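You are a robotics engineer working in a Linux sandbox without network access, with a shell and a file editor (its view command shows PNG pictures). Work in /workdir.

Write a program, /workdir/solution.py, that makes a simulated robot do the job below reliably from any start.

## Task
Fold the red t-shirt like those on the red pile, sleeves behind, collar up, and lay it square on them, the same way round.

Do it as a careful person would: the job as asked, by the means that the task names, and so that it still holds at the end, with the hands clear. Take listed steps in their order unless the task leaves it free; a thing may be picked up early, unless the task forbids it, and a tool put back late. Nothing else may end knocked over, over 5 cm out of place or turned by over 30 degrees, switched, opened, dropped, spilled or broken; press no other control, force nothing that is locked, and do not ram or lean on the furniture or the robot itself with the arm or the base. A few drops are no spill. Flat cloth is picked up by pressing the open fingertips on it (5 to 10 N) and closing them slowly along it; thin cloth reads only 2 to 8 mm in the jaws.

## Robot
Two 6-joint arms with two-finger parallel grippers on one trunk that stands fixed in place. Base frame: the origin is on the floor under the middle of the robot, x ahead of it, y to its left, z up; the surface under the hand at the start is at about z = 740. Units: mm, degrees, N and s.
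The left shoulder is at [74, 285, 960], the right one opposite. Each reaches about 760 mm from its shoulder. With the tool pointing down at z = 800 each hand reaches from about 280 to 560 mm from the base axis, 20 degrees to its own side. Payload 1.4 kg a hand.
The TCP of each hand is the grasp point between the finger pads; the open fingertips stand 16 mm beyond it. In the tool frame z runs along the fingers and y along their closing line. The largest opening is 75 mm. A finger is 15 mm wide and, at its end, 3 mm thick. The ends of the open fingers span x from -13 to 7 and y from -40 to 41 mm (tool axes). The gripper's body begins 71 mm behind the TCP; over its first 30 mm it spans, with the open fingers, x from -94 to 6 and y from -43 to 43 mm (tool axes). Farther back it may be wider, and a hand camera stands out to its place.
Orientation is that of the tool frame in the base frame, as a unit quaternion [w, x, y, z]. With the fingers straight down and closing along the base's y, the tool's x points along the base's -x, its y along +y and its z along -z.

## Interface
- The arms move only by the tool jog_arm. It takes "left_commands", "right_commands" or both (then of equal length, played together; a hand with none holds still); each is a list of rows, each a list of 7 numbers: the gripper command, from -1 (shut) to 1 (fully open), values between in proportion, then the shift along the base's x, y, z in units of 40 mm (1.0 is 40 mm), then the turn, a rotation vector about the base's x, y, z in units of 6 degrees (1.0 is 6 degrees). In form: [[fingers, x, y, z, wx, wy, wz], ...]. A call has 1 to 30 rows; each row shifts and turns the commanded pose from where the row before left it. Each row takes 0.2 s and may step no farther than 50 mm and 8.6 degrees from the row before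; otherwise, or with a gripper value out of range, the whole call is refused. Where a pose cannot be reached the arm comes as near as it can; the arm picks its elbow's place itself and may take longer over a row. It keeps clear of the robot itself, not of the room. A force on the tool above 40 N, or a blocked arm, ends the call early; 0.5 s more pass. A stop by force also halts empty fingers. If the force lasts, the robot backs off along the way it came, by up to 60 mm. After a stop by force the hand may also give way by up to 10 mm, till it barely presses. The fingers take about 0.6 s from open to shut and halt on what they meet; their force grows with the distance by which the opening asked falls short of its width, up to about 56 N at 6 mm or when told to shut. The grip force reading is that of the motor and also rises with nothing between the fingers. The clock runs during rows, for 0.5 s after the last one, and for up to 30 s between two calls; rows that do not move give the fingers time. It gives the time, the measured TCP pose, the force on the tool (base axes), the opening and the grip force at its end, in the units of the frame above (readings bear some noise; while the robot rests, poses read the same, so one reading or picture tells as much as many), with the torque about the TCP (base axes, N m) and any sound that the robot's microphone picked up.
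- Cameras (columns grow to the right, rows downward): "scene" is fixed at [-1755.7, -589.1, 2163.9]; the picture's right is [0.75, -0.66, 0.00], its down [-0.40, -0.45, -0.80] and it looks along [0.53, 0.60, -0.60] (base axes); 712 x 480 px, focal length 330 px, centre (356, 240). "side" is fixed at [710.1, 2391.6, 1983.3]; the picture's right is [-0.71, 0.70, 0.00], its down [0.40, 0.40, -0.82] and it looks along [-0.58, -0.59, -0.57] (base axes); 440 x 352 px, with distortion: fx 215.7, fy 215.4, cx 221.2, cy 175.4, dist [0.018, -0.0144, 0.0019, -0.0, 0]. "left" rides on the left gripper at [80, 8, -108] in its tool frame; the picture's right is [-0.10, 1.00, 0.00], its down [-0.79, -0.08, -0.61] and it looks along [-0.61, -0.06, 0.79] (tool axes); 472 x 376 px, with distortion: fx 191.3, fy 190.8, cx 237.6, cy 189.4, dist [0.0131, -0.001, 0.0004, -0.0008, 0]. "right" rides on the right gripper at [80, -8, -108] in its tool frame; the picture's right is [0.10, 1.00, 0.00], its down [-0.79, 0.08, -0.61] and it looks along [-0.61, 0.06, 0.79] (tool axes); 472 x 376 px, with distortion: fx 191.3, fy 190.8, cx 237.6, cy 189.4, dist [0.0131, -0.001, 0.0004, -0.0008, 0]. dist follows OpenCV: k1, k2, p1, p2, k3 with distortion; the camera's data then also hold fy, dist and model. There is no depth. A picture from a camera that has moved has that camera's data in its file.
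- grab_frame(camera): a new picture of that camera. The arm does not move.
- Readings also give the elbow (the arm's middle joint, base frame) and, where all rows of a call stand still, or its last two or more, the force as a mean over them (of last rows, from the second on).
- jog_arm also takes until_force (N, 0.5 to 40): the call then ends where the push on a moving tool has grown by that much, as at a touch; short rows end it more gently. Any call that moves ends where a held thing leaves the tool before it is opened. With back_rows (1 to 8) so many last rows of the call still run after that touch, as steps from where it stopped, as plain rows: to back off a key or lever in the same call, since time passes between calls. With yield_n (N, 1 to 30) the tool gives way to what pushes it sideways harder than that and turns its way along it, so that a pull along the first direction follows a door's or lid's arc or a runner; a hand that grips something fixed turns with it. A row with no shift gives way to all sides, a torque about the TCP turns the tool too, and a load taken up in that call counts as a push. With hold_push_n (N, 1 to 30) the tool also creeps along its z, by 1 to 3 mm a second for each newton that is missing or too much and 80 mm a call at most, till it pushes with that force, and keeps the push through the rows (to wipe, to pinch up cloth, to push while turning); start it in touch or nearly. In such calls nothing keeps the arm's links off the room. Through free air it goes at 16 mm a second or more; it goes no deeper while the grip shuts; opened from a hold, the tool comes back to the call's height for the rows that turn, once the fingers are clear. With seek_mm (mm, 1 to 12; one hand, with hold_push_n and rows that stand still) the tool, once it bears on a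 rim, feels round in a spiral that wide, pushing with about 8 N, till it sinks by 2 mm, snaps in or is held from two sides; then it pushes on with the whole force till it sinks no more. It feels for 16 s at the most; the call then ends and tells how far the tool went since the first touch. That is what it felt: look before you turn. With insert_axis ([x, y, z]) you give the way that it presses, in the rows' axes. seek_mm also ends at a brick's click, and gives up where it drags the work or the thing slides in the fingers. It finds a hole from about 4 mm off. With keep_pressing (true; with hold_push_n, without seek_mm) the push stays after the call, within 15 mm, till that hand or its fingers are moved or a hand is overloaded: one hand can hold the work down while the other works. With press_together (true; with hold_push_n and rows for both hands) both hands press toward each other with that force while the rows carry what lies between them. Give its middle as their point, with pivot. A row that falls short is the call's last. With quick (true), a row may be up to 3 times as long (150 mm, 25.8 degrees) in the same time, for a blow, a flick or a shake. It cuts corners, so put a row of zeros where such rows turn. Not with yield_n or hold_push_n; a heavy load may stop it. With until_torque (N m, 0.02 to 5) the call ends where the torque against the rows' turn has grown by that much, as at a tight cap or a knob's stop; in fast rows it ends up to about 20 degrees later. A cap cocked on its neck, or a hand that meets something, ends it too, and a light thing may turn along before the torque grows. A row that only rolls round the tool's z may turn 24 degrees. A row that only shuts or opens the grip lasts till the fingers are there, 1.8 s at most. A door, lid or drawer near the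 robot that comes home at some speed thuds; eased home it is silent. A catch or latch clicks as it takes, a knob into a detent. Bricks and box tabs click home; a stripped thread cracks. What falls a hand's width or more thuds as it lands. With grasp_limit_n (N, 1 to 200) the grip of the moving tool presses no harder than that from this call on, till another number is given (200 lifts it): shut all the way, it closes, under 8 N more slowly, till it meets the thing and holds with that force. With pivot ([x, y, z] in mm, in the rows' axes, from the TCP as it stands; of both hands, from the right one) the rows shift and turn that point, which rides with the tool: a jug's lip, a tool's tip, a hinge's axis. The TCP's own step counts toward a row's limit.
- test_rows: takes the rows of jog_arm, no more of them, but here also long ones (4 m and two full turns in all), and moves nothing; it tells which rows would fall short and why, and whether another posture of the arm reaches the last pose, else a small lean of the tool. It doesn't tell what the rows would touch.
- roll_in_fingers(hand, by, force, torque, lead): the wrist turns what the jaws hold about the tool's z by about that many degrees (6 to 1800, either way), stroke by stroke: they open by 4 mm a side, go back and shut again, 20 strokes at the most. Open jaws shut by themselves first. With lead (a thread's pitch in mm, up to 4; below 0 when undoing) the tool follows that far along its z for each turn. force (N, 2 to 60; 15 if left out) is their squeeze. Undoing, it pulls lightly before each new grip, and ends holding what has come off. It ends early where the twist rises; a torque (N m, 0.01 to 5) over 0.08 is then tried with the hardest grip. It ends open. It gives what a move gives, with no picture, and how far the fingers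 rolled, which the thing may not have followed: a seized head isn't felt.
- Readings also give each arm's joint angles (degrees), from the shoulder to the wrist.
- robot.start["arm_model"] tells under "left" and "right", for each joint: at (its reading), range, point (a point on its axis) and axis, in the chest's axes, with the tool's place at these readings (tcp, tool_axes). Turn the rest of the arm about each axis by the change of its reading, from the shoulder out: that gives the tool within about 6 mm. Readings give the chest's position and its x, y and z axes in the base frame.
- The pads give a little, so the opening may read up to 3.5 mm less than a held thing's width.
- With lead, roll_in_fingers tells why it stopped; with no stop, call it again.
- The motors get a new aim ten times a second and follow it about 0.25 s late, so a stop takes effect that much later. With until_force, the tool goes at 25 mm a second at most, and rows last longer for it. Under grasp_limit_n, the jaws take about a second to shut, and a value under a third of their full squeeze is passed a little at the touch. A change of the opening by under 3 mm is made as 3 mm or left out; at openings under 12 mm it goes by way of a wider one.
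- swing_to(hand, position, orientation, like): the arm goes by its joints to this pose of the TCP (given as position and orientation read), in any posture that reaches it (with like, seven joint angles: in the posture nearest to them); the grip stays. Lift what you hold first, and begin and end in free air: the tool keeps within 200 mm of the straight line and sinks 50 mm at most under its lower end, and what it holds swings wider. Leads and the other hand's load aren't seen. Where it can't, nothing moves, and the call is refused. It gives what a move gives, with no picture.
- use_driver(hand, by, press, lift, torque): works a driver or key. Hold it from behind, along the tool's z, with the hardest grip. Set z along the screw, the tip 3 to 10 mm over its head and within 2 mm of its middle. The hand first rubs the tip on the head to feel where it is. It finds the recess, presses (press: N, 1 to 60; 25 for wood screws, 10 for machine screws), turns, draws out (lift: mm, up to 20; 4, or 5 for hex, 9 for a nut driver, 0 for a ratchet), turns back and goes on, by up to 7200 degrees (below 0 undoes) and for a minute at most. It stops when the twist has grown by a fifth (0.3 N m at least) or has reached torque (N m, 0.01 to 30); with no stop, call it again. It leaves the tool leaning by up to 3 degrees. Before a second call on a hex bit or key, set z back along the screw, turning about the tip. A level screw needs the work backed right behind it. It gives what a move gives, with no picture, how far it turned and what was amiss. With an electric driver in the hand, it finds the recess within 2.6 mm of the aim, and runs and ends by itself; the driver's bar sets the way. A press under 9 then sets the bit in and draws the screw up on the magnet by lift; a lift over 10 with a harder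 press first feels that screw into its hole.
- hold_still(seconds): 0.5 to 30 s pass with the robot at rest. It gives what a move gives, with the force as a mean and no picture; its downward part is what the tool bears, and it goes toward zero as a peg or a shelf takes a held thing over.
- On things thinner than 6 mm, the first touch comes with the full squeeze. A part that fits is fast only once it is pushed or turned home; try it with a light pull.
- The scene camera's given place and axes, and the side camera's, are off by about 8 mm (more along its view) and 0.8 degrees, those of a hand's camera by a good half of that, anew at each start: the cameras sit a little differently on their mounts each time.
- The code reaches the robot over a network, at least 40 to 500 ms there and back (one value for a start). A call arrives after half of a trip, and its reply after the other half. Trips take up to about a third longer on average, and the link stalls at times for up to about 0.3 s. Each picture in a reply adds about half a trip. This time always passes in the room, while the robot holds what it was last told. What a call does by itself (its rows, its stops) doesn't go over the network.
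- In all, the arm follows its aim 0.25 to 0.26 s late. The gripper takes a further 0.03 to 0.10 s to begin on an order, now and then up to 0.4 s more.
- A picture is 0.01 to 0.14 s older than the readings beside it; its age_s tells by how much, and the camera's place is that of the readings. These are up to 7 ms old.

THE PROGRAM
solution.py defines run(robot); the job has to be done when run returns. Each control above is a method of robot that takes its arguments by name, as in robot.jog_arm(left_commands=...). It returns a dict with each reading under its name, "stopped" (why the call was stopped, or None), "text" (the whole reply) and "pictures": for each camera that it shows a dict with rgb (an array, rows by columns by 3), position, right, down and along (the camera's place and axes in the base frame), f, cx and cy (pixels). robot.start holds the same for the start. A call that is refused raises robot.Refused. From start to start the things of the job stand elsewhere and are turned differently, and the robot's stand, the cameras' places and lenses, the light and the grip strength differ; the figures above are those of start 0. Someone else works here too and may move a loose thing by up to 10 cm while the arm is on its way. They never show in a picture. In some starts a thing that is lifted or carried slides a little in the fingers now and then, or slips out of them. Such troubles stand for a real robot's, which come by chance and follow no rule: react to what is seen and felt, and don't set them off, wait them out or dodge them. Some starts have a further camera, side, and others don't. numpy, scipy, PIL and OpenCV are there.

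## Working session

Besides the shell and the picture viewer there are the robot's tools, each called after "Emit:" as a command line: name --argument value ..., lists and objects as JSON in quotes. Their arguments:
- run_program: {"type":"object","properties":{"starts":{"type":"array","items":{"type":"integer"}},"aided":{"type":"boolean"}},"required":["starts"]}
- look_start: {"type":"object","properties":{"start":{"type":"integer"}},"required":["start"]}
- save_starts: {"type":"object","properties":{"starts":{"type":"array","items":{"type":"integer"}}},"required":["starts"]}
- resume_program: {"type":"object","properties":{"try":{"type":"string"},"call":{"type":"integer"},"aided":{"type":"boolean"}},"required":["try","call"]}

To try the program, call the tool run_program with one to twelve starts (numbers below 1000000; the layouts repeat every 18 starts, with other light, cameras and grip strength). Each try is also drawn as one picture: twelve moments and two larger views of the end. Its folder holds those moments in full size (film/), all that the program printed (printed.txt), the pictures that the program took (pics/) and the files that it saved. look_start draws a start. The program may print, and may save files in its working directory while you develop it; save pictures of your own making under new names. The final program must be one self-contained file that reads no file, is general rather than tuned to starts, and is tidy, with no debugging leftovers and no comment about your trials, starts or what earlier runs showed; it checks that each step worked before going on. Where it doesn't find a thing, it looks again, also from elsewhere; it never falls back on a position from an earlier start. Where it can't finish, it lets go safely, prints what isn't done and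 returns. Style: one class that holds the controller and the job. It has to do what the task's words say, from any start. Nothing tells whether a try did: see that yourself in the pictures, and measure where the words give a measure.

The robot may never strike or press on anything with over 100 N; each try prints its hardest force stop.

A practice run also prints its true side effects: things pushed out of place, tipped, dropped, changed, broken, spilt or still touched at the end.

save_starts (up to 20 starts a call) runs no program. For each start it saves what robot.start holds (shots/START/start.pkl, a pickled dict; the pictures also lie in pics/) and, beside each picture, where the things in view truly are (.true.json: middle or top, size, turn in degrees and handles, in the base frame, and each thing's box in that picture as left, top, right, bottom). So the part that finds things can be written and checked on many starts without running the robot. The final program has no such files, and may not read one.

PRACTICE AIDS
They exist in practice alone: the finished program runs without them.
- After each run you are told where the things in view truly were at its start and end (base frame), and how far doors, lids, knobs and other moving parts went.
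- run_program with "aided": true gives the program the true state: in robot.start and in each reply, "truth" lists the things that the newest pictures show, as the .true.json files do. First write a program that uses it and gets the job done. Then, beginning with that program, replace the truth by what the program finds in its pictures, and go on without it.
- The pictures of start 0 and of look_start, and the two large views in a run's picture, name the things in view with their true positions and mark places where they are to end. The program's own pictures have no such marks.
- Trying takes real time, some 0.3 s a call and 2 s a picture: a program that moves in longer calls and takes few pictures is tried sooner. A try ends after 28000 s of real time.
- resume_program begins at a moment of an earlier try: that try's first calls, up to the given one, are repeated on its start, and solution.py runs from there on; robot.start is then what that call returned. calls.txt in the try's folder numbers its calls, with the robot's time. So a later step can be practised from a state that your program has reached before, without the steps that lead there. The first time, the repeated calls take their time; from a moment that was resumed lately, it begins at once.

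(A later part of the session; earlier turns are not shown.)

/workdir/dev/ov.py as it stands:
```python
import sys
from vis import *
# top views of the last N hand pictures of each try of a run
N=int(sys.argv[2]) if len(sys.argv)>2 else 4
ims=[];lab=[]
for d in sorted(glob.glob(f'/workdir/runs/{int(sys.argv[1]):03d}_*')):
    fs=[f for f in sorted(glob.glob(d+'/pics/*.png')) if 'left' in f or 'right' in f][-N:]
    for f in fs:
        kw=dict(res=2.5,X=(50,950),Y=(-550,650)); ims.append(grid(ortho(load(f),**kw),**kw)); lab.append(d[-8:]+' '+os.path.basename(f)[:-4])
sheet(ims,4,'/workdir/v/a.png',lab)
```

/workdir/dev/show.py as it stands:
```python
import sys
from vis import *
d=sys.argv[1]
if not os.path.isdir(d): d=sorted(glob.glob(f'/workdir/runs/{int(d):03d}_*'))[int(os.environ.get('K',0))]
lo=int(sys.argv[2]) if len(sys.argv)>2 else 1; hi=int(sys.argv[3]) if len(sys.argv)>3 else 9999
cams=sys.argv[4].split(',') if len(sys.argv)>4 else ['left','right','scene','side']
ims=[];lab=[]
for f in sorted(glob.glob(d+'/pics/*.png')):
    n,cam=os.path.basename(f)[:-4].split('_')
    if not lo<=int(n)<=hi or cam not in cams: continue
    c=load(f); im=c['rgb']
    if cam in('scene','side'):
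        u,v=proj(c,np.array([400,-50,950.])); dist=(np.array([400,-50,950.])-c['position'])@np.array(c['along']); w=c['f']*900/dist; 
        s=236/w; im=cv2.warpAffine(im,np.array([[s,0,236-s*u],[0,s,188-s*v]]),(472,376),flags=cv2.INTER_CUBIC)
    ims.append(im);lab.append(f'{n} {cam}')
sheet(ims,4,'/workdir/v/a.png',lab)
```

Emit:
run_program --starts '[3,12,8,0]' --aided true

```text
start 3: the program crashed; ended at 41 s after 25 calls; force stops 0; side effects: shirt is still touched; picture: runs/008_start3/film.png
truly, at the start (base frame, mm): red t-shirt middle [391.0, 7.0, 756.0], its own corners (two of the hem, then the upper outer ends) [[357.0, 395.0, 743.0], [524.0, 67.0, 742.0], [534.0, -62.0, 741.0], [470.0, -138.0, 741.0]], the middle of its top edge [263.0, -197.0, 746.0], 32% lying open; folded red t-shirt middle [464.0, -454.0, 769.0], turned -88.0 degrees; folded red t-shirt middle [470.0, -449.0, 749.0], turned -91.0 degrees
truly, at the end (base frame, mm): red t-shirt middle [239.0, 166.0, 1188.0], its own corners (two of the hem, then the upper outer ends) [[280.0, -159.0, 945.0], [228.0, -211.0, 1386.0], [205.0, 323.0, 1281.0], [289.0, 369.0, 891.0]], the middle of its top edge [167.0, 410.0, 1243.0], 15% lying open
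Traceback (most recent call last):
  File "solution.py", line 163, in run
    c.path([bar([190,70,1390],0,w,R=(0,100),step=30),{'n':3},bar([200,70,1340],0,w,R=(0,90),step=25),bar([330,70,1200],0,w,R=(0,70),step=35),bar([560,70,950],0,w,R=(0,50),step=35),bar([690,70,770],0,w,R=(0,40),step=35)])
    ~~~~~~^^^^^^^^^^^^^^^^^^^^^^^^^^^^^^^^^^^^^^^^^^^^^^^^^^^^^^^^^^^^^^^^^^^^^^^^^^^^^^^^^^^^^^^^^^^^^^^^^^^^^^^^^^^^^^^^^^^^^^^^^^^^^^^^^^^^^^^^^^^^^^^^^^^^^^^^^^^^^^^^^^^^^^^^^^^^^^^^^^^^^^^^^^^^^^^^^^^^^^^^^^^^^^^^^^
  File "solution.py", line 107, in path
    for k in range(0,N,30): s.jog(tag,**{h+'_commands':rows[h][k:k+30] for h in rows},**opt)
                            ~~~~~^^^^^^^^^^^^^^^^^^^^^^^^^^^^^^^^^^^^^^^^^^^^^^^^^^^^^^^^^^^
  File "solution.py", line 73, in jog
    if L['stopped'] or 'reach' in L['text']: s.sync(); raise Short()
                                                       ^^^^^^^^^^^^^
<run_path>.Short

start 12: the program crashed; ended at 49 s after 25 calls; force stops 0; side effects: shirt is still touched; picture: runs/008_start12/film.png
truly, at the start (base frame, mm): red t-shirt middle [399.0, -39.0, 756.0], its own corners (two of the hem, then the upper outer ends) [[419.0, 350.0, 743.0], [539.0, 2.0, 742.0], [531.0, -127.0, 741.0], [457.0, -194.0, 741.0]], the middle of its top edge [244.0, -224.0, 746.0], 33% lying open; folded red t-shirt middle [423.0, -475.0, 769.0], turned -85.0 degrees; folded red t-shirt middle [426.0, -466.0, 749.0], turned -87.0 degrees
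truly, at the end (base frame, mm): red t-shirt middle [245.0, 149.0, 1179.0], its own corners (two of the hem, then the upper outer ends) [[259.0, -182.0, 946.0], [228.0, -219.0, 1390.0], [203.0, 295.0, 1225.0], [286.0, 348.0, 883.0]], the middle of its top edge [195.0, 404.0, 1237.0], 13% lying open
Traceback (most recent call last):
  File "solution.py", line 163, in run
    c.path([bar([190,70,1390],0,w,R=(0,100),step=30),{'n':3},bar([200,70,1340],0,w,R=(0,90),step=25),bar([330,70,1200],0,w,R=(0,70),step=35),bar([560,70,950],0,w,R=(0,50),step=35),bar([690,70,770],0,w,R=(0,40),step=35)])
    ~~~~~~^^^^^^^^^^^^^^^^^^^^^^^^^^^^^^^^^^^^^^^^^^^^^^^^^^^^^^^^^^^^^^^^^^^^^^^^^^^^^^^^^^^^^^^^^^^^^^^^^^^^^^^^^^^^^^^^^^^^^^^^^^^^^^^^^^^^^^^^^^^^^^^^^^^^^^^^^^^^^^^^^^^^^^^^^^^^^^^^^^^^^^^^^^^^^^^^^^^^^^^^^^^^^^^^^^
  File "solution.py", line 107, in path
    for k in range(0,N,30): s.jog(tag,**{h+'_commands':rows[h][k:k+30] for h in rows},**opt)
                            ~~~~~^^^^^^^^^^^^^^^^^^^^^^^^^^^^^^^^^^^^^^^^^^^^^^^^^^^^^^^^^^^
  File "solution.py", line 73, in jog
    if L['stopped'] or 'reach' in L['text']: s.sync(); raise Short()
                                                       ^^^^^^^^^^^^^
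<run_path>.Short

start 8: the program crashed; ended at 42 s after 24 calls; force stops 0; side effects: shirt is still touched; picture: runs/008_start8/film.png
truly, at the start (base frame, mm): red t-shirt middle [425.0, 5.0, 756.0], its own corners (two of the hem, then the upper outer ends) [[377.0, 392.0, 743.0], [556.0, 69.0, 742.0], [570.0, -59.0, 741.0], [509.0, -137.0, 741.0]], the middle of its top edge [304.0, -204.0, 746.0], 32% lying open; folded red t-shirt middle [406.0, -487.0, 769.0], turned -83.0 degrees; folded red t-shirt middle [409.0, -476.0, 749.0], turned -85.0 degrees
truly, at the end (base frame, mm): red t-shirt middle [252.0, 154.0, 1166.0], its own corners (two of the hem, then the upper outer ends) [[278.0, -167.0, 936.0], [233.0, -210.0, 1381.0], [219.0, 305.0, 1240.0], [308.0, 364.0, 873.0]], the middle of its top edge [181.0, 377.0, 1224.0], 17% lying open
Traceback (most recent call last):
  File "solution.py", line 163, in run
    c.path([bar([190,70,1390],0,w,R=(0,100),step=30),{'n':3},bar([200,70,1340],0,w,R=(0,90),step=25),bar([330,70,1200],0,w,R=(0,70),step=35),bar([560,70,950],0,w,R=(0,50),step=35),bar([690,70,770],0,w,R=(0,40),step=35)])
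    ~~~~~~^^^^^^^^^^^^^^^^^^^^^^^^^^^^^^^^^^^^^^^^^^^^^^^^^^^^^^^^^^^^^^^^^^^^^^^^^^^^^^^^^^^^^^^^^^^^^^^^^^^^^^^^^^^^^^^^^^^^^^^^^^^^^^^^^^^^^^^^^^^^^^^^^^^^^^^^^^^^^^^^^^^^^^^^^^^^^^^^^^^^^^^^^^^^^^^^^^^^^^^^^^^^^^^^^^
  File "solution.py", line 107, in path
    for k in range(0,N,30): s.jog(tag,**{h+'_commands':rows[h][k:k+30] for h in rows},**opt)
                            ~~~~~^^^^^^^^^^^^^^^^^^^^^^^^^^^^^^^^^^^^^^^^^^^^^^^^^^^^^^^^^^^
  File "solution.py", line 73, in jog
    if L['stopped'] or 'reach' in L['text']: s.sync(); raise Short()
                                                       ^^^^^^^^^^^^^
<run_path>.Short

start 0: the program crashed; ended at 14 s after 6 calls; force stops 0; side effects: shirt is still touched; picture: runs/008_start0/film.png
truly, at the start (base frame, mm): red t-shirt middle [386.0, -118.0, 756.0], its own corners (two of the hem, then the upper outer ends) [[383.0, 272.0, 743.0], [523.0, -69.0, 742.0], [523.0, -199.0, 741.0], [453.0, -269.0, 741.0]], the middle of its top edge [242.0, -311.0, 746.0], 33% lying open; folded red t-shirt middle [495.0, -555.0, 769.0], turned -88.0 degrees; folded red t-shirt middle [500.0, -550.0, 749.0], turned -90.0 degrees
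truly, at the end (base frame, mm): red t-shirt middle [201.0, 87.0, 1107.0], its own corners (two of the hem, then the upper outer ends) [[219.0, 282.0, 1474.0], [224.0, -113.0, 1459.0], [150.0, -143.0, 890.0], [221.0, 273.0, 914.0]], the middle of its top edge [168.0, 101.0, 796.0], 14% lying open
Traceback (most recent call last):
  File "solution.py", line 150, in run
    c.path([bar([x0,80,1450],0,R=(0,105),step=30),{'n':3},bar([x0+10,80,1400],0,R=(0,95),step=25),bar([x0+130,80,1300],0,R=(0,80),step=35),bar([x0+290,80,1180],0,R=(0,70),step=35),bar([690,80,1080],0,R=(0,60),step=35)])
    ~~~~~~^^^^^^^^^^^^^^^^^^^^^^^^^^^^^^^^^^^^^^^^^^^^^^^^^^^^^^^^^^^^^^^^^^^^^^^^^^^^^^^^^^^^^^^^^^^^^^^^^^^^^^^^^^^^^^^^^^^^^^^^^^^^^^^^^^^^^^^^^^^^^^^^^^^^^^^^^^^^^^^^^^^^^^^^^^^^^^^^^^^^^^^^^^^^^^^^^^^^^^^^^^^^^^^^^
  File "solution.py", line 107, in path
    for k in range(0,N,30): s.jog(tag,**{h+'_commands':rows[h][k:k+30] for h in rows},**opt)
                            ~~~~~^^^^^^^^^^^^^^^^^^^^^^^^^^^^^^^^^^^^^^^^^^^^^^^^^^^^^^^^^^^
  File "solution.py", line 73, in jog
    if L['stopped'] or 'reach' in L['text']: s.sync(); raise Short()
                                                       ^^^^^^^^^^^^^
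<run_path>.Short
```

```bash
cd /workdir; cd dev; python3 ov.py 8; cp ../v/a.png ../v/b.png; python3 show.py ../runs/008_start3 3 60;  tail -n 32 ../runs/008_start3/log.txt | cut -c1-150; grep -h NOTE ../runs/008*/log.txt
```

```text
   truth [[[357 395 743] [524 67 742] [534 -62 741] [470 -138 741]] [263 -197 746] 0.32 799 [[536 -128 755] [367 403 747] [316 389 753] [274 -241 755]
above rt 3 t 2.7  l [354 378 827] e[0 1 1] F[-2 -1  0] w49.9 g0.1 r [509  67 828] e[ 2 -1  1] F[-6 -6 -1] w49.9 g0.0
pinch rt 43 t 7.3  l [353 378 756] e[-0  1 13] F[-1  1 10] w4.0 g42.5 r [514  77 764] e[ 7  9 20] F[-1  0  4] w2.2 g54.1
go rt 55 t 12.4  l [ 383  280 1444] e[ 3 -2 -6] F[ 0 -0 -3] w4.0 g41.9 r [ 384 -122 1442] e[ 4  0 -8] F[-2 -0 -4] w2.2 g54.4
   truth [[[379 279 1469] [400 -111 1441] [347 -109 871] [435 344 916]] [383 126 784] 0.11 1476 [[411 -149 866] [446 337 927] [375 340 871] [344 -112 
go rt 59 t 19.5  l [ 687  283 1077] e[-3  1 -3] F[-10   0  -6] w4.0 g42.4 r [ 686 -121 1076] e[-4  2 -4] F[-10  -2  -4] w2.2 g54.2
   truth [[[701 283 1095] [703 -117 1063] [298 -151 748] [402 292 741]] [215 112 742] 0.63 1101 [[302 -175 744] [711 -116 1072] [713 288 1064] [263 28
go rt 32 t 23.7  l [ 269   80 1042] e[-1  0  3] F[1 0 2] w74.8 g0.1 r [ 677 -198 1049] e[ -3   2 -11] F[5 0 2] w2.2 g53.5
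   truth [[[882 52 751] [694 -197 1034] [294 -154 744] [440 278 741]] [225 114 742] 0.7 1044 [[697 -198 1044] [886 58 742] [361 316 762] [198 48 742]]
above rt 12 t 25.7  l [261 -46 827] e[1 5 1] F[-3  6 -1] w49.7 g0.0
   truth [[[882 52 751] [694 -197 1034] [294 -154 744] [440 278 741]] [225 114 742] 0.7 1044 [[697 -198 1044] [886 58 742] [361 316 762] [198 48 742]]
pinch rt 37 t 30.6  l [263 -52 763] e[ 3 -0 20] F[-0  0  8] w3.1 g57.2
go rt 46 t 35.5  l [ 330  352 1371] e[ 0  3 -9] F[ 2 -3  4] w3.1 g57.8 r [ 333 -210 1376] e[ 3  0 -4] F[-0  0 -2] w2.2 g53.9
   truth [[[375 -168 927] [351 -202 1374] [305 295 1281] [360 366 869]] [270 349 1229] 0.13 1415 [[332 -205 1365] [366 -198 1352] [364 379 971] [291 3
spread rt 6 t 36.6  l [ 331  359 1371] e[ 1 -1 -9] F[-0 -2 -2] w3.1 g57.8 r [ 332 -216 1377] e[ 2  3 -3] F[ 0  3 -1] w2.2 g53.9
spread rt 6 t 37.4  l [ 333  363 1370] e[  3  -4 -10] F[ 1 -3 -2] w3.1 g57.7 r [ 331 -220 1376] e[ 1  7 -4] F[0 3 0] w2.2 g53.8
spread rt 6 t 38.2  l [ 334  367 1371] e[ 4 -8 -9] F[-1 -3 -2] w3.1 g58.1 r [ 331 -225 1376] e[ 1 10 -4] F[ 1  4 -1] w2.2 g53.8
   truth [[[386 -166 932] [349 -217 1374] [320 317 1270] [388 356 872]] [278 394 1226] 0.12 1412 [[330 -220 1365] [368 -210 1353] [375 389 1016] [260 
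go rt 18 t 41.0  l [ 221  365 1384] e[-469   -2  615] F[ 0 -2 -2] w3.1 g57.6 r [ 215 -224 1385] e[-475    3  615] F[-1  1  1] w2.2 g53.7
   NOTE ["left hand out of reach, approached as far as the arm can: row 5 (row 5: the arm can't take that pose from this posture; short by 27.0 mm and
   NOTE ["left hand out of reach, approached as far as the arm can: row 6 (row 6: the arm can't take that pose from this posture; short by 17.0 mm and 1.0 degrees)"] [-13.3, -31.1, 0.0, 55.5, 51.2, 72.9, 11.0] [19.6, -27.7, 0.0, 68.4, 34.9, 60.3, 57.6]
   NOTE ["left hand out of reach, approached as far as the arm can: row 5 (row 5: the arm can't take that pose from this posture; short by 27.0 mm and 7.0 degrees)", "right hand out of reach, approached as far as the arm can: row 5 (row 5: the arm can't take that pose from this posture; short by 28.0 mm and 7.0 degrees)"] [20.5, -42.5, 0.0, 77.2, 46.1, 126.3, -30.2] [-14.5, -42.3, 0.0, 76.5, 46.9, 55.9, 30.6]
   NOTE ["left hand out of reach, approached as far as the arm can: row 5 (row 5: the arm can't take that pose from this posture; short by 27.0 mm and 7.0 degrees)", "right hand out of reach, approached as far as the arm can: row 5 (row 5: the arm can't take that pose from this posture; short by 27.0 mm and 7.0 degrees)"] [14.0, -42.4, 0.0, 76.5, 47.2, 120.0, -28.8] [-32.5, -43.3, 0.0, 78.4, 42.7, 37.6, 35.6]
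   NOTE ["left hand out of reach, approached as far as the arm can: row 5 (row 5: the arm can't take that pose from this posture; short by 28.0 mm and 8.0 degrees)", "right hand out of reach, approached as far as the arm can: row 5 (row 5: the arm can't take that pose from this posture; short by 25.0 mm and 4.0 degrees)"] [16.9, -42.5, 0.0, 76.2, 47.8, 120.3, -26.6] [-35.9, -43.5, 0.0, 80.0, 38.7, 32.7, 41.0]
```

View /workdir/v/b.png

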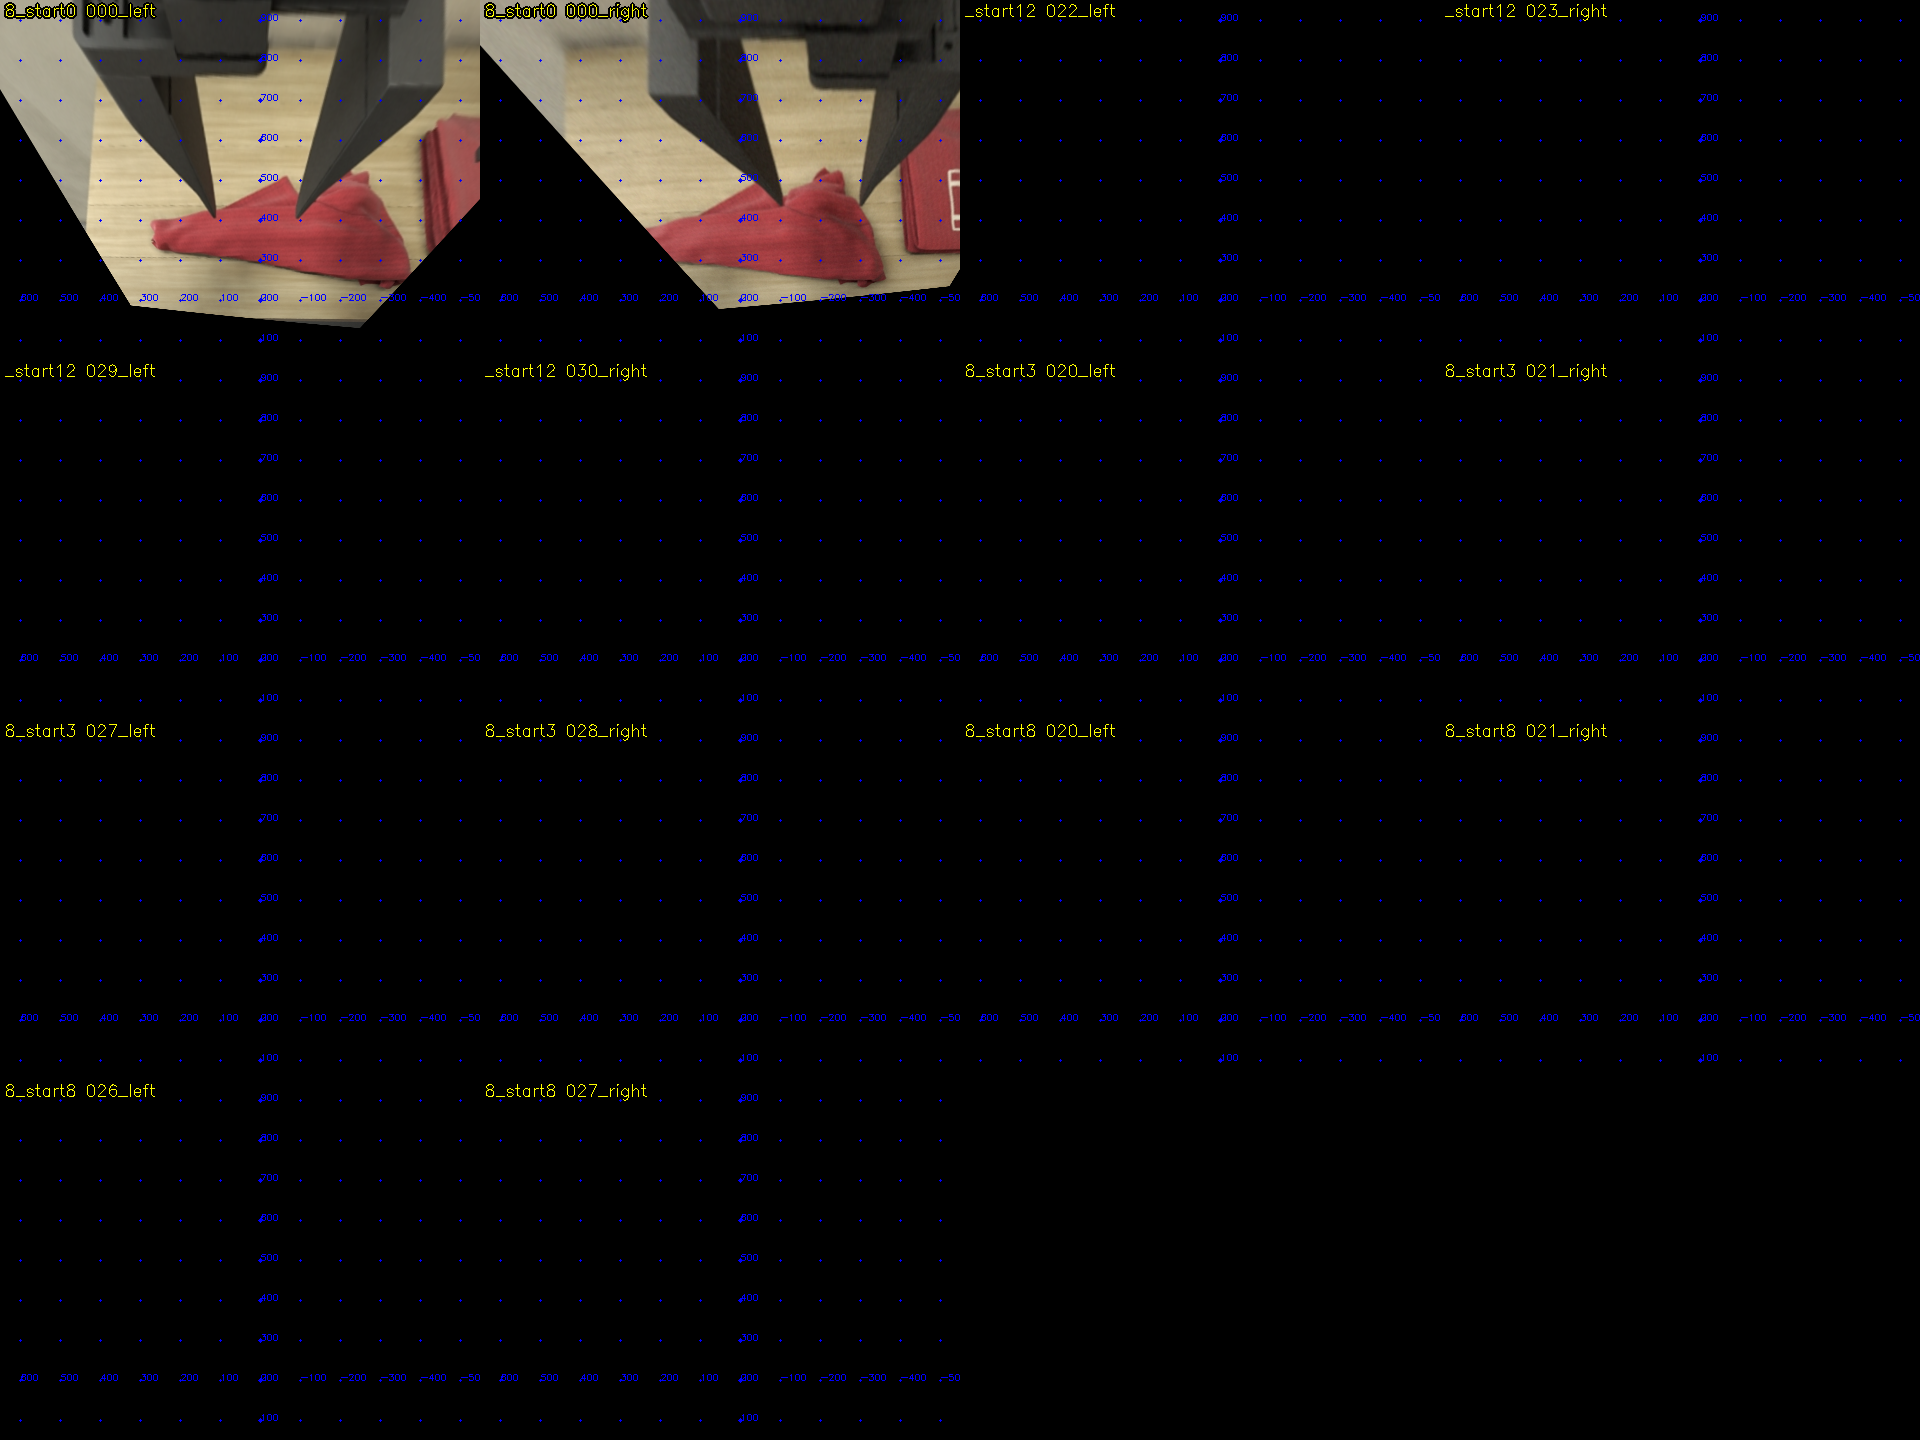

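View /workdir/v/a.png

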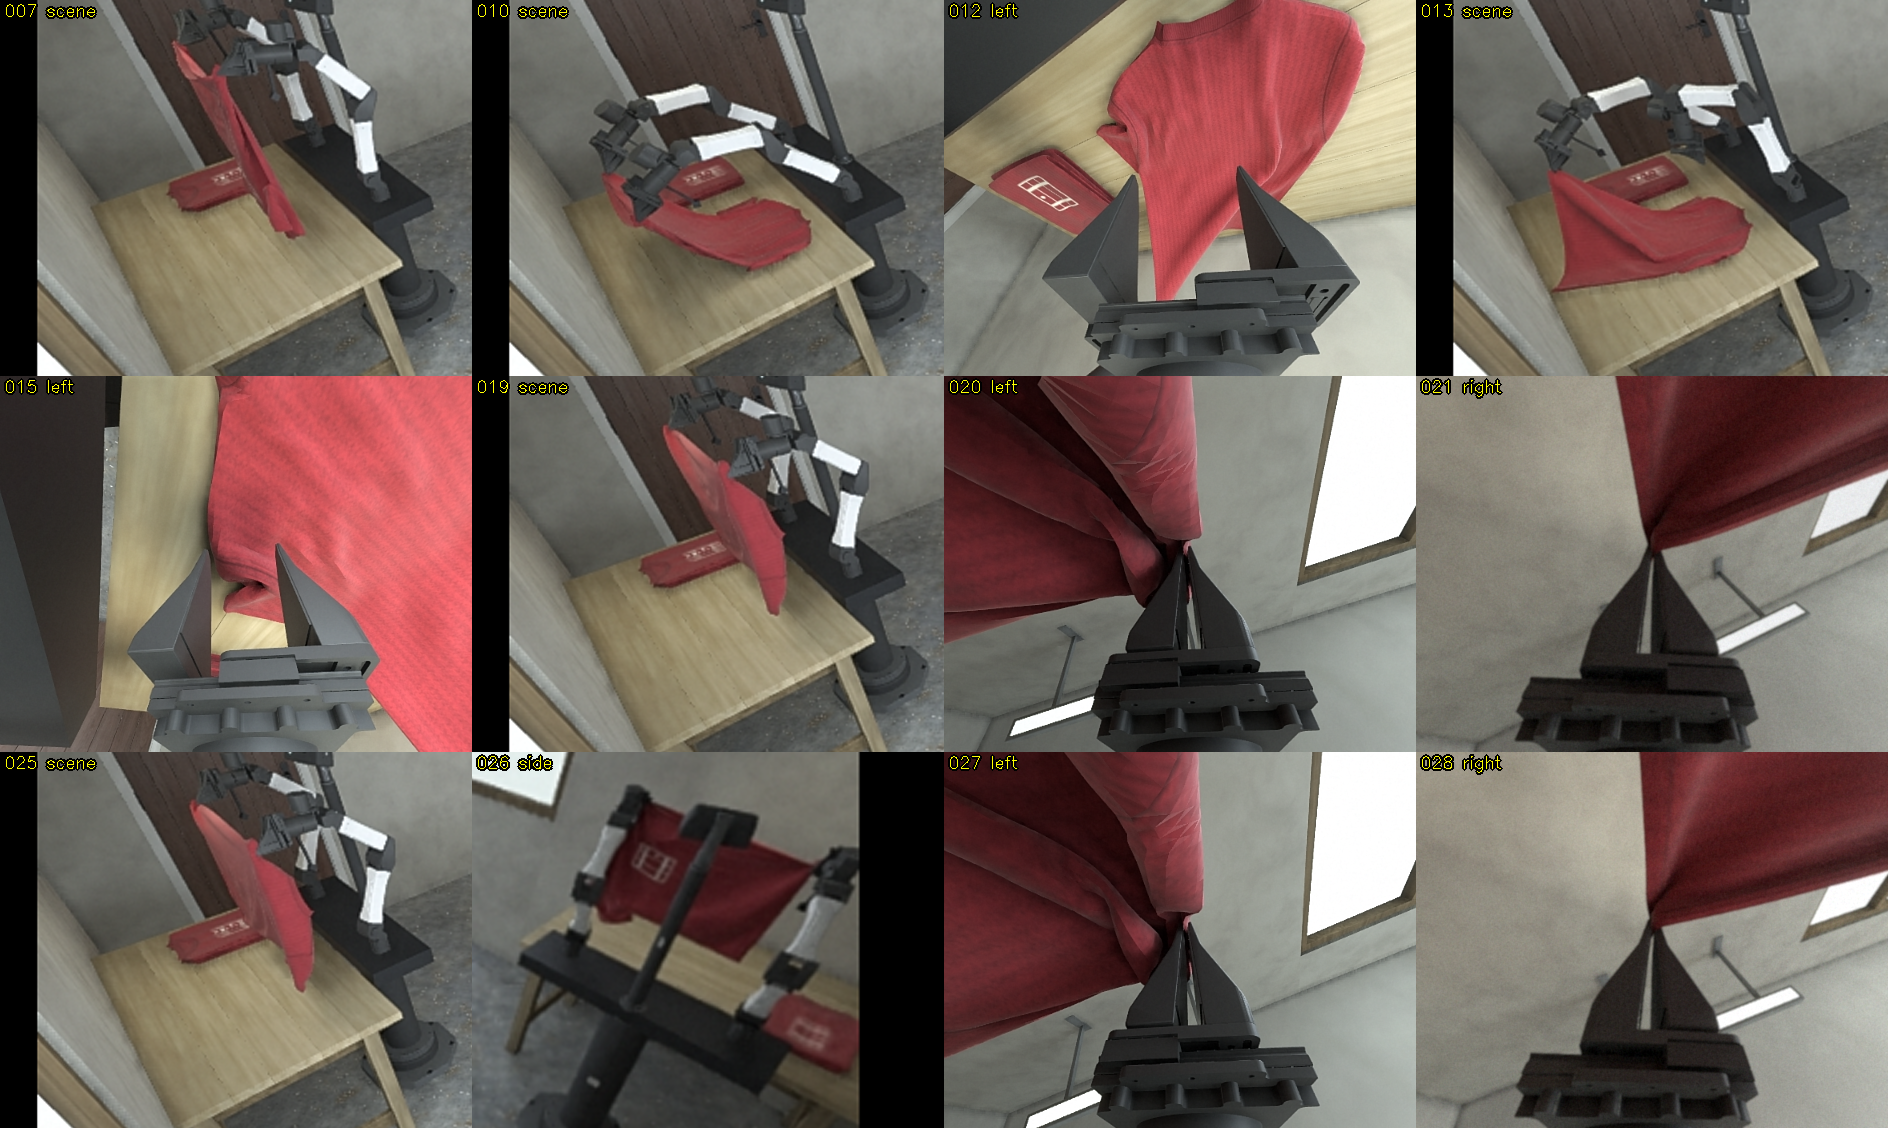

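```bash
cd /workdir; ls; ls dev runs; cat dev/kin.py; cat dev/ctl.py; cat dev/e.py
```

```text
dev
mk
pics
runs
shots
solution.py
start0
v
dev:
ctl.py
e.py
exp1.py
fake.py
kin.py
model.py
ov.py
quiet.py
show.py
vis.py

runs:
002_start0
003_start3
004_start0
005_start0
005_start12
005_start3
005_start8
006_start12
006_start3
006_start8
007_start12
007_start3
007_start8
008_start0
008_start12
008_start3
008_start8
import time,pickle,os
import numpy as np
from scipy.spatial.transform import Rotation as Rot
np.set_printoptions(precision=1,suppress=True,linewidth=160)
H=('left','right'); A=lambda x:np.array(x,float); Z=A([0,0,1.])
def rotm(axis,a):
    x,y,z=axis; c,s=np.cos(a),np.sin(a); C=1-c
    return np.array([[c+x*x*C,x*y*C-z*s,x*z*C+y*s],[y*x*C+z*s,c+y*y*C,y*z*C-x*s],[z*x*C-y*s,z*y*C+x*s,c+z*z*C]])
def rvec(R): return Rot.from_matrix(R).as_rotvec()
def rmat(v):
    a=np.linalg.norm(v); return rotm(v/a,a) if a>1e-9 else np.eye(3)
def cross(a,b): return np.stack([a[:,1]*b[:,2]-a[:,2]*b[:,1],a[:,2]*b[:,0]-a[:,0]*b[:,2],a[:,0]*b[:,1]-a[:,1]*b[:,0]],1)
class Arm:
    K=[0,1,3,4,5,6]
    def __init__(s,m,chest=A([0,0,960])):
        k=s.K
        s.at=np.radians(np.array(m['at'])[k]); r=np.array(m['range'])[k]+[4,-4]; r[2,0]=30; s.rng=np.radians(r)
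        s.pt=np.array(m['point'])[k]+chest; a=np.array(m['axis'])[k]; s.ax=a/np.linalg.norm(a,axis=1)[:,None]
        s.tcp=np.array(m['tcp'])+chest; s.R0=Rot.from_matrix(np.array(m['tool_axes']).T).as_matrix()
    def fk(s,q,full=False):
        R=np.eye(3);t=np.zeros(3);P=[];Ax=[]
        for i in range(6):
            P.append(R@s.pt[i]+t);Ax.append(R@s.ax[i])
            Ri=rotm(s.ax[i],q[i]-s.at[i]); t=t+R@(s.pt[i]-Ri@s.pt[i]); R=R@Ri
        p=R@s.tcp+t; Rt=R@s.R0
        return (p,Rt,np.array(P),np.array(Ax)) if full else (p,Rt)
    def ik(s,p,R,q=None,it=30,w=10):
        q=np.clip(s.at if q is None else q,*s.rng.T)
        for _ in range(it):
            pp,RR,P,Ax=s.fk(q,True)
            e=np.r_[p-pp,w*rvec(R@RR.T)]
            J=np.vstack([cross(Ax,pp-P).T,w*Ax.T]); free=np.ones(6,bool); d=np.zeros(6)
            for _ in range(4):
                Jf=J[:,free]; d[free]=np.linalg.solve(Jf.T@Jf+(20+30*np.linalg.norm(e[:3]))*np.eye(free.sum()),Jf.T@(e-J[:,~free]@d[~free]))
                c=np.clip(q+d,*s.rng.T)-q; hit=np.abs(c-d)>1e-9; d=c
                if not hit.any(): break
                free&=~hit
            q=q+d*min(1,0.4/max(np.abs(d).max(),1e-9))
            if np.abs(d).max()<1e-3: break
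        return (q,*s.fk(q))
DOWN=np.diag([-1.,1,-1])
def tool(yaw=0,pitch=0,head=None):
    head=yaw if head is None else head
    h=np.radians(head)
    return rotm([-np.sin(h),np.cos(h),0],-np.radians(pitch))@rotm([0,0,1],np.radians(yaw))@DOWN
def quat2R(q): return Rot.from_quat([q[1],q[2],q[3],q[0]]).as_matrix()
BASE={'left':np.array([60,300.]),'right':np.array([60,-300.])}
def head(h,p): return np.degrees(np.arctan2(p[1]-BASE[h][1],p[0]-BASE[h][0]))
class Short(Exception): pass
class C:
    def __init__(s,robot):
        s.r=robot; s.last=robot.start
        if 'left_position' not in s.last: s.last=robot.hold_still(seconds=0.5)
        s.arm={h:Arm(MODEL[h]) for h in H}
        s.g={h:(s.last[h+'_gripper_width']/37.5-1 if s.last[h+'_gripper_width']>12 else -1) for h in H}
        s.sync()
    def sync(s):
        s.cmd={h:s.pose(h) for h in H}; s.q={h:np.radians(A(s.last[h+'_joint angles'])[Arm.K]) for h in H}
    def pose(s,h): return np.array(s.last[h+'_position']),quat2R(s.last[h+'_orientation'])
    def jog(s,tag='',**kw):
        t0=time.time(); s.last=s.r.jog_arm(**kw); L=s.last
        print(tag,'rt',round(time.time()-t0),'t',L['time'],L['stopped'] or '',*[f"{h[0]} {A(L[h+'_position']).round()} e{(s.pose(h)[0]-s.cmd[h][0]).round()} F{A(L[h+'_force']).round()} w{L[h+'_gripper_width']} g{L[h+'_grasp_force']}".replace('. ',' ').replace('.]',']') for h in H if h+'_commands' in kw],flush=True)
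        extra=[l for l in L['text'].split('\n') if not l.startswith(('time','left_','right_','chest','left joints','right joints'))]
        if extra or L['stopped']:
            print('   NOTE',extra,L['left_joint angles'],L['right_joint angles'],flush=True)
            if L['stopped'] or 'reach' in L['text']: s.sync(); raise Short()
    def orient(s,h,p,R):
        if R is None: return s.cmd[h][1]
        if isinstance(R,tuple): return tool(head(h,p) if R[0] is None else R[0],R[1],head(h,p))
        if np.isscalar(R): return tool(R,0)
        return R
    def plan(s,pts,step=45,turn=8):
        hs=[h for h in H if any(h in t for t in pts)]; rows={h:[] for h in hs}; s.trace=[]
        for t in pts:
            n=t.get('n',1);d={}
            for h in hs:
                p,R,*g=t.get(h,s.cmd[h]); p=s.cmd[h][0] if p is None else A(p)
                q,p1,R1=s.arm[h].ik(p,s.orient(h,p,R),s.q[h]) if h in t else (s.q[h],*s.cmd[h])
                if np.linalg.norm(p1-p)>3: print('   UNREACHABLE',h,p,p1)
                p0,R0=s.cmd[h]; d[h]=(p0,R0,p1-p0,rvec(R1@R0.T),s.g[h],g[0] if g else s.g[h]); s.g[h]=d[h][5]
                n=max(n,int(np.ceil(max(np.linalg.norm(p1-p0)/t.get('step',step),np.degrees(np.linalg.norm(d[h][3]))/turn)-1e-6)))
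            while 1:
                out={};qs={};tr={}
                for h,(p0,R0,dp,dr,g0,g1) in d.items():
                    q=s.q[h];pp,RR=p0,R0;out[h]=[];tr[h]=[]
                    for i in range(1,n+1):
                        if h in t: q,p,R=s.arm[h].ik(p0+dp*i/n,rmat(dr*i/n)@R0,q)
                        else: p,R=pp,RR
                        p=p+[0,0,0.3*(-1)**i*(g0!=g1)]
                        out[h].append([float(np.clip(g0+(g1-g0)*i/n,-1,1)),*((p-pp)/40),*(np.degrees(rvec(R@RR.T))/6)]); pp,RR=p,R; tr[h].append(q)
                    qs[h]=(q,pp,RR)
                o=np.vstack(list(out.values()))
                if np.linalg.norm(o[:,4:],axis=1).max()*6<turn+.5 and np.linalg.norm(o[:,1:4],axis=1).max()*40<t.get('step',step)+4 or n>80: break
                n+=1
            for h in hs: rows[h]+=out[h]; s.q[h]=qs[h][0]; s.cmd[h]=qs[h][1:]
            s.trace+=[{h:(tr[h][i] if h in tr else s.q[h]) for h in H} for i in range(n)]
        return rows
    def path(s,pts,step=45,turn=8,tag='go',**opt):
        rows=s.plan(pts,step,turn); N=len(next(iter(rows.values())))
        for k in range(0,N,30): s.jog(tag,**{h+'_commands':rows[h][k:k+30] for h in rows},**opt)
    def go(s,step=45,turn=8,**t): s.path([t],step,turn)
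    def level(s,h,p,yaw,pitch=0):
        best=None
        hd=head(h,p); yaw=hd if yaw is None else yaw
        for k in np.arange(0,1.01,.25):
            for pit in np.arange(pitch,80,5):
                R=tool(yaw+k*(hd-yaw),pit); tip=p-16*R[:,2]+7*np.sin(np.radians(pit))*Z
                cost=pit+k*abs(hd-yaw)*.7
                if best and cost>=best[0]: break
                if np.hypot(*(p[:2]-BASE[h]))>500+pit*4.2: continue
                q,p1,R1=s.arm[h].ik(tip-14*Z,R,s.q[h])
                if np.linalg.norm(p1-tip+14*Z)<1 and np.linalg.norm(rvec(R1@R.T))<.02: best=(cost,tip,R); break
        return best[1:]
    def pinch(s,w=45,press=14,z=740,look=False,**t):
        g=w/37.5-1; T={h:s.level(h,A([p[0],p[1],z]),*(R if isinstance(R,tuple) else (R,))) for h,(p,R) in t.items()}
        s.path([{h:(p+70*Z,R,g) for h,(p,R) in T.items()}],tag='above')
        if look: s.grab(*T)
        s.path([{h:(p+8*Z,R) for h,(p,R) in T.items()}|{'step':35},{h:(p-press*Z,R) for h,(p,R) in T.items()}|{'n':2},{'n':1},{h:(p-press*Z,R,-1) for h,(p,R) in T.items()}|{'n':6},{'n':2}],tag='pinch')
    def release(s,*hs,up=80,w=30):
        s.path([{h:(*s.cmd[h],w/37.5-1) for h in hs},{'n':2},{h:(s.cmd[h][0]+up*Z,None) for h in hs}],tag='release')
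    def grab(s,*cs):
        for c in cs: r=s.r.grab_frame(camera=c)
        for t in r.get('truth',[]):
            if t['name']=='red t-shirt': s.T=t; print('   truth',str([t['own_corners'],t['neck'],t['lies_open'],t['top_z'],t['corners']]).replace('.0','').replace(',',''),flush=True)
            else: s.P=t if t['centre'][2]>760 else getattr(s,'P',None)
        return r
    def survey(s,y=50):
        s.go(left=([215,y+170,1040],tool(0,8),1),right=([215,y-170,1040],tool(0,8),1)); s.grab('left','right')
        s.go(left=([370,y+200,1090],tool(0,25),1),right=([370,y-200,1090],tool(0,25),1)); s.grab('left','right','scene')
def hang(c):
    c.grab('scene'); k=A(c.T['own_corners']); ax=k[0]-A(c.T['centre']); ax[2]=0; ax/=np.linalg.norm(ax)
    a=k[0]-18*ax+[-5,0,0]; b=k[1]+[-12,5,0]
    c.pinch(left=(a,70),right=(b,None),w=50)
    c.path([dict(left=(a+[0,-20,150],40),right=(b+[-40,-40,150],30)),dict(left=([420,230,1050],0),right=([420,-130,1050],0)),bar([380,80,1450],0,405,(0,100))])
    c.grab('scene')
def bar(cen,ang,w=405,R=0,**kw):
    u=A([-np.sin(np.radians(ang)),np.cos(np.radians(ang)),0]); cen=A(cen)
    return {h:(cen+sg*u*w/2,R) for h,sg in zip(H,(1,-1))}|kw
def run(robot):
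    c=C(robot); y=round(c.last['left_position'][1])
    hang(c)
    x0={138:210,152:240,140:210,29:190}[y]
    c.path([bar([x0,80,1450],0,R=(0,105),step=30),{'n':3},bar([x0+10,80,1400],0,R=(0,95),step=25),bar([x0+130,80,1300],0,R=(0,80),step=35),bar([x0+290,80,1180],0,R=(0,70),step=35),bar([690,80,1080],0,R=(0,60),step=35)])
    c.grab('scene')
    c.path([dict(left=(None,None,0.2)),{'n':2},dict(left=([560,300,1130],(0,50)),right=([680,-200,1060],(0,60))),dict(left=([270,80,1040],(-20,10),1))])
    c.grab('left','scene')
    nk=A(c.T['neck']); s=nk+[35,-165,0]
    c.pinch(left=(s,-60),w=50,look=True)
    c.path([dict(left=(s+[30,40,150],-40)),dict(left=([380,200,1150],(0,60)),right=([480,-220,1200],(0,70))),bar([330,70,1380],0,560,R=(0,95))])
    c.grab('scene','left','right')
    for k in range(7):
        c.path([bar([330,70,1380],0,580+k*15,R=(0,95))],tag='spread')
        if (c.pose('left')[0]-c.cmd['left'][0])[1]-(c.pose('right')[0]-c.cmd['right'][0])[1]<-12: break
    w=(c.pose('left')[0]-c.pose('right')[0])[1]
    c.grab('scene','side','left','right')
    c.path([bar([190,70,1390],0,w,R=(0,100),step=30),{'n':3},bar([200,70,1340],0,w,R=(0,90),step=25),bar([330,70,1200],0,w,R=(0,70),step=35),bar([560,70,950],0,w,R=(0,50),step=35),bar([690,70,770],0,w,R=(0,40),step=35)])
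    c.release(*H); c.survey()
```

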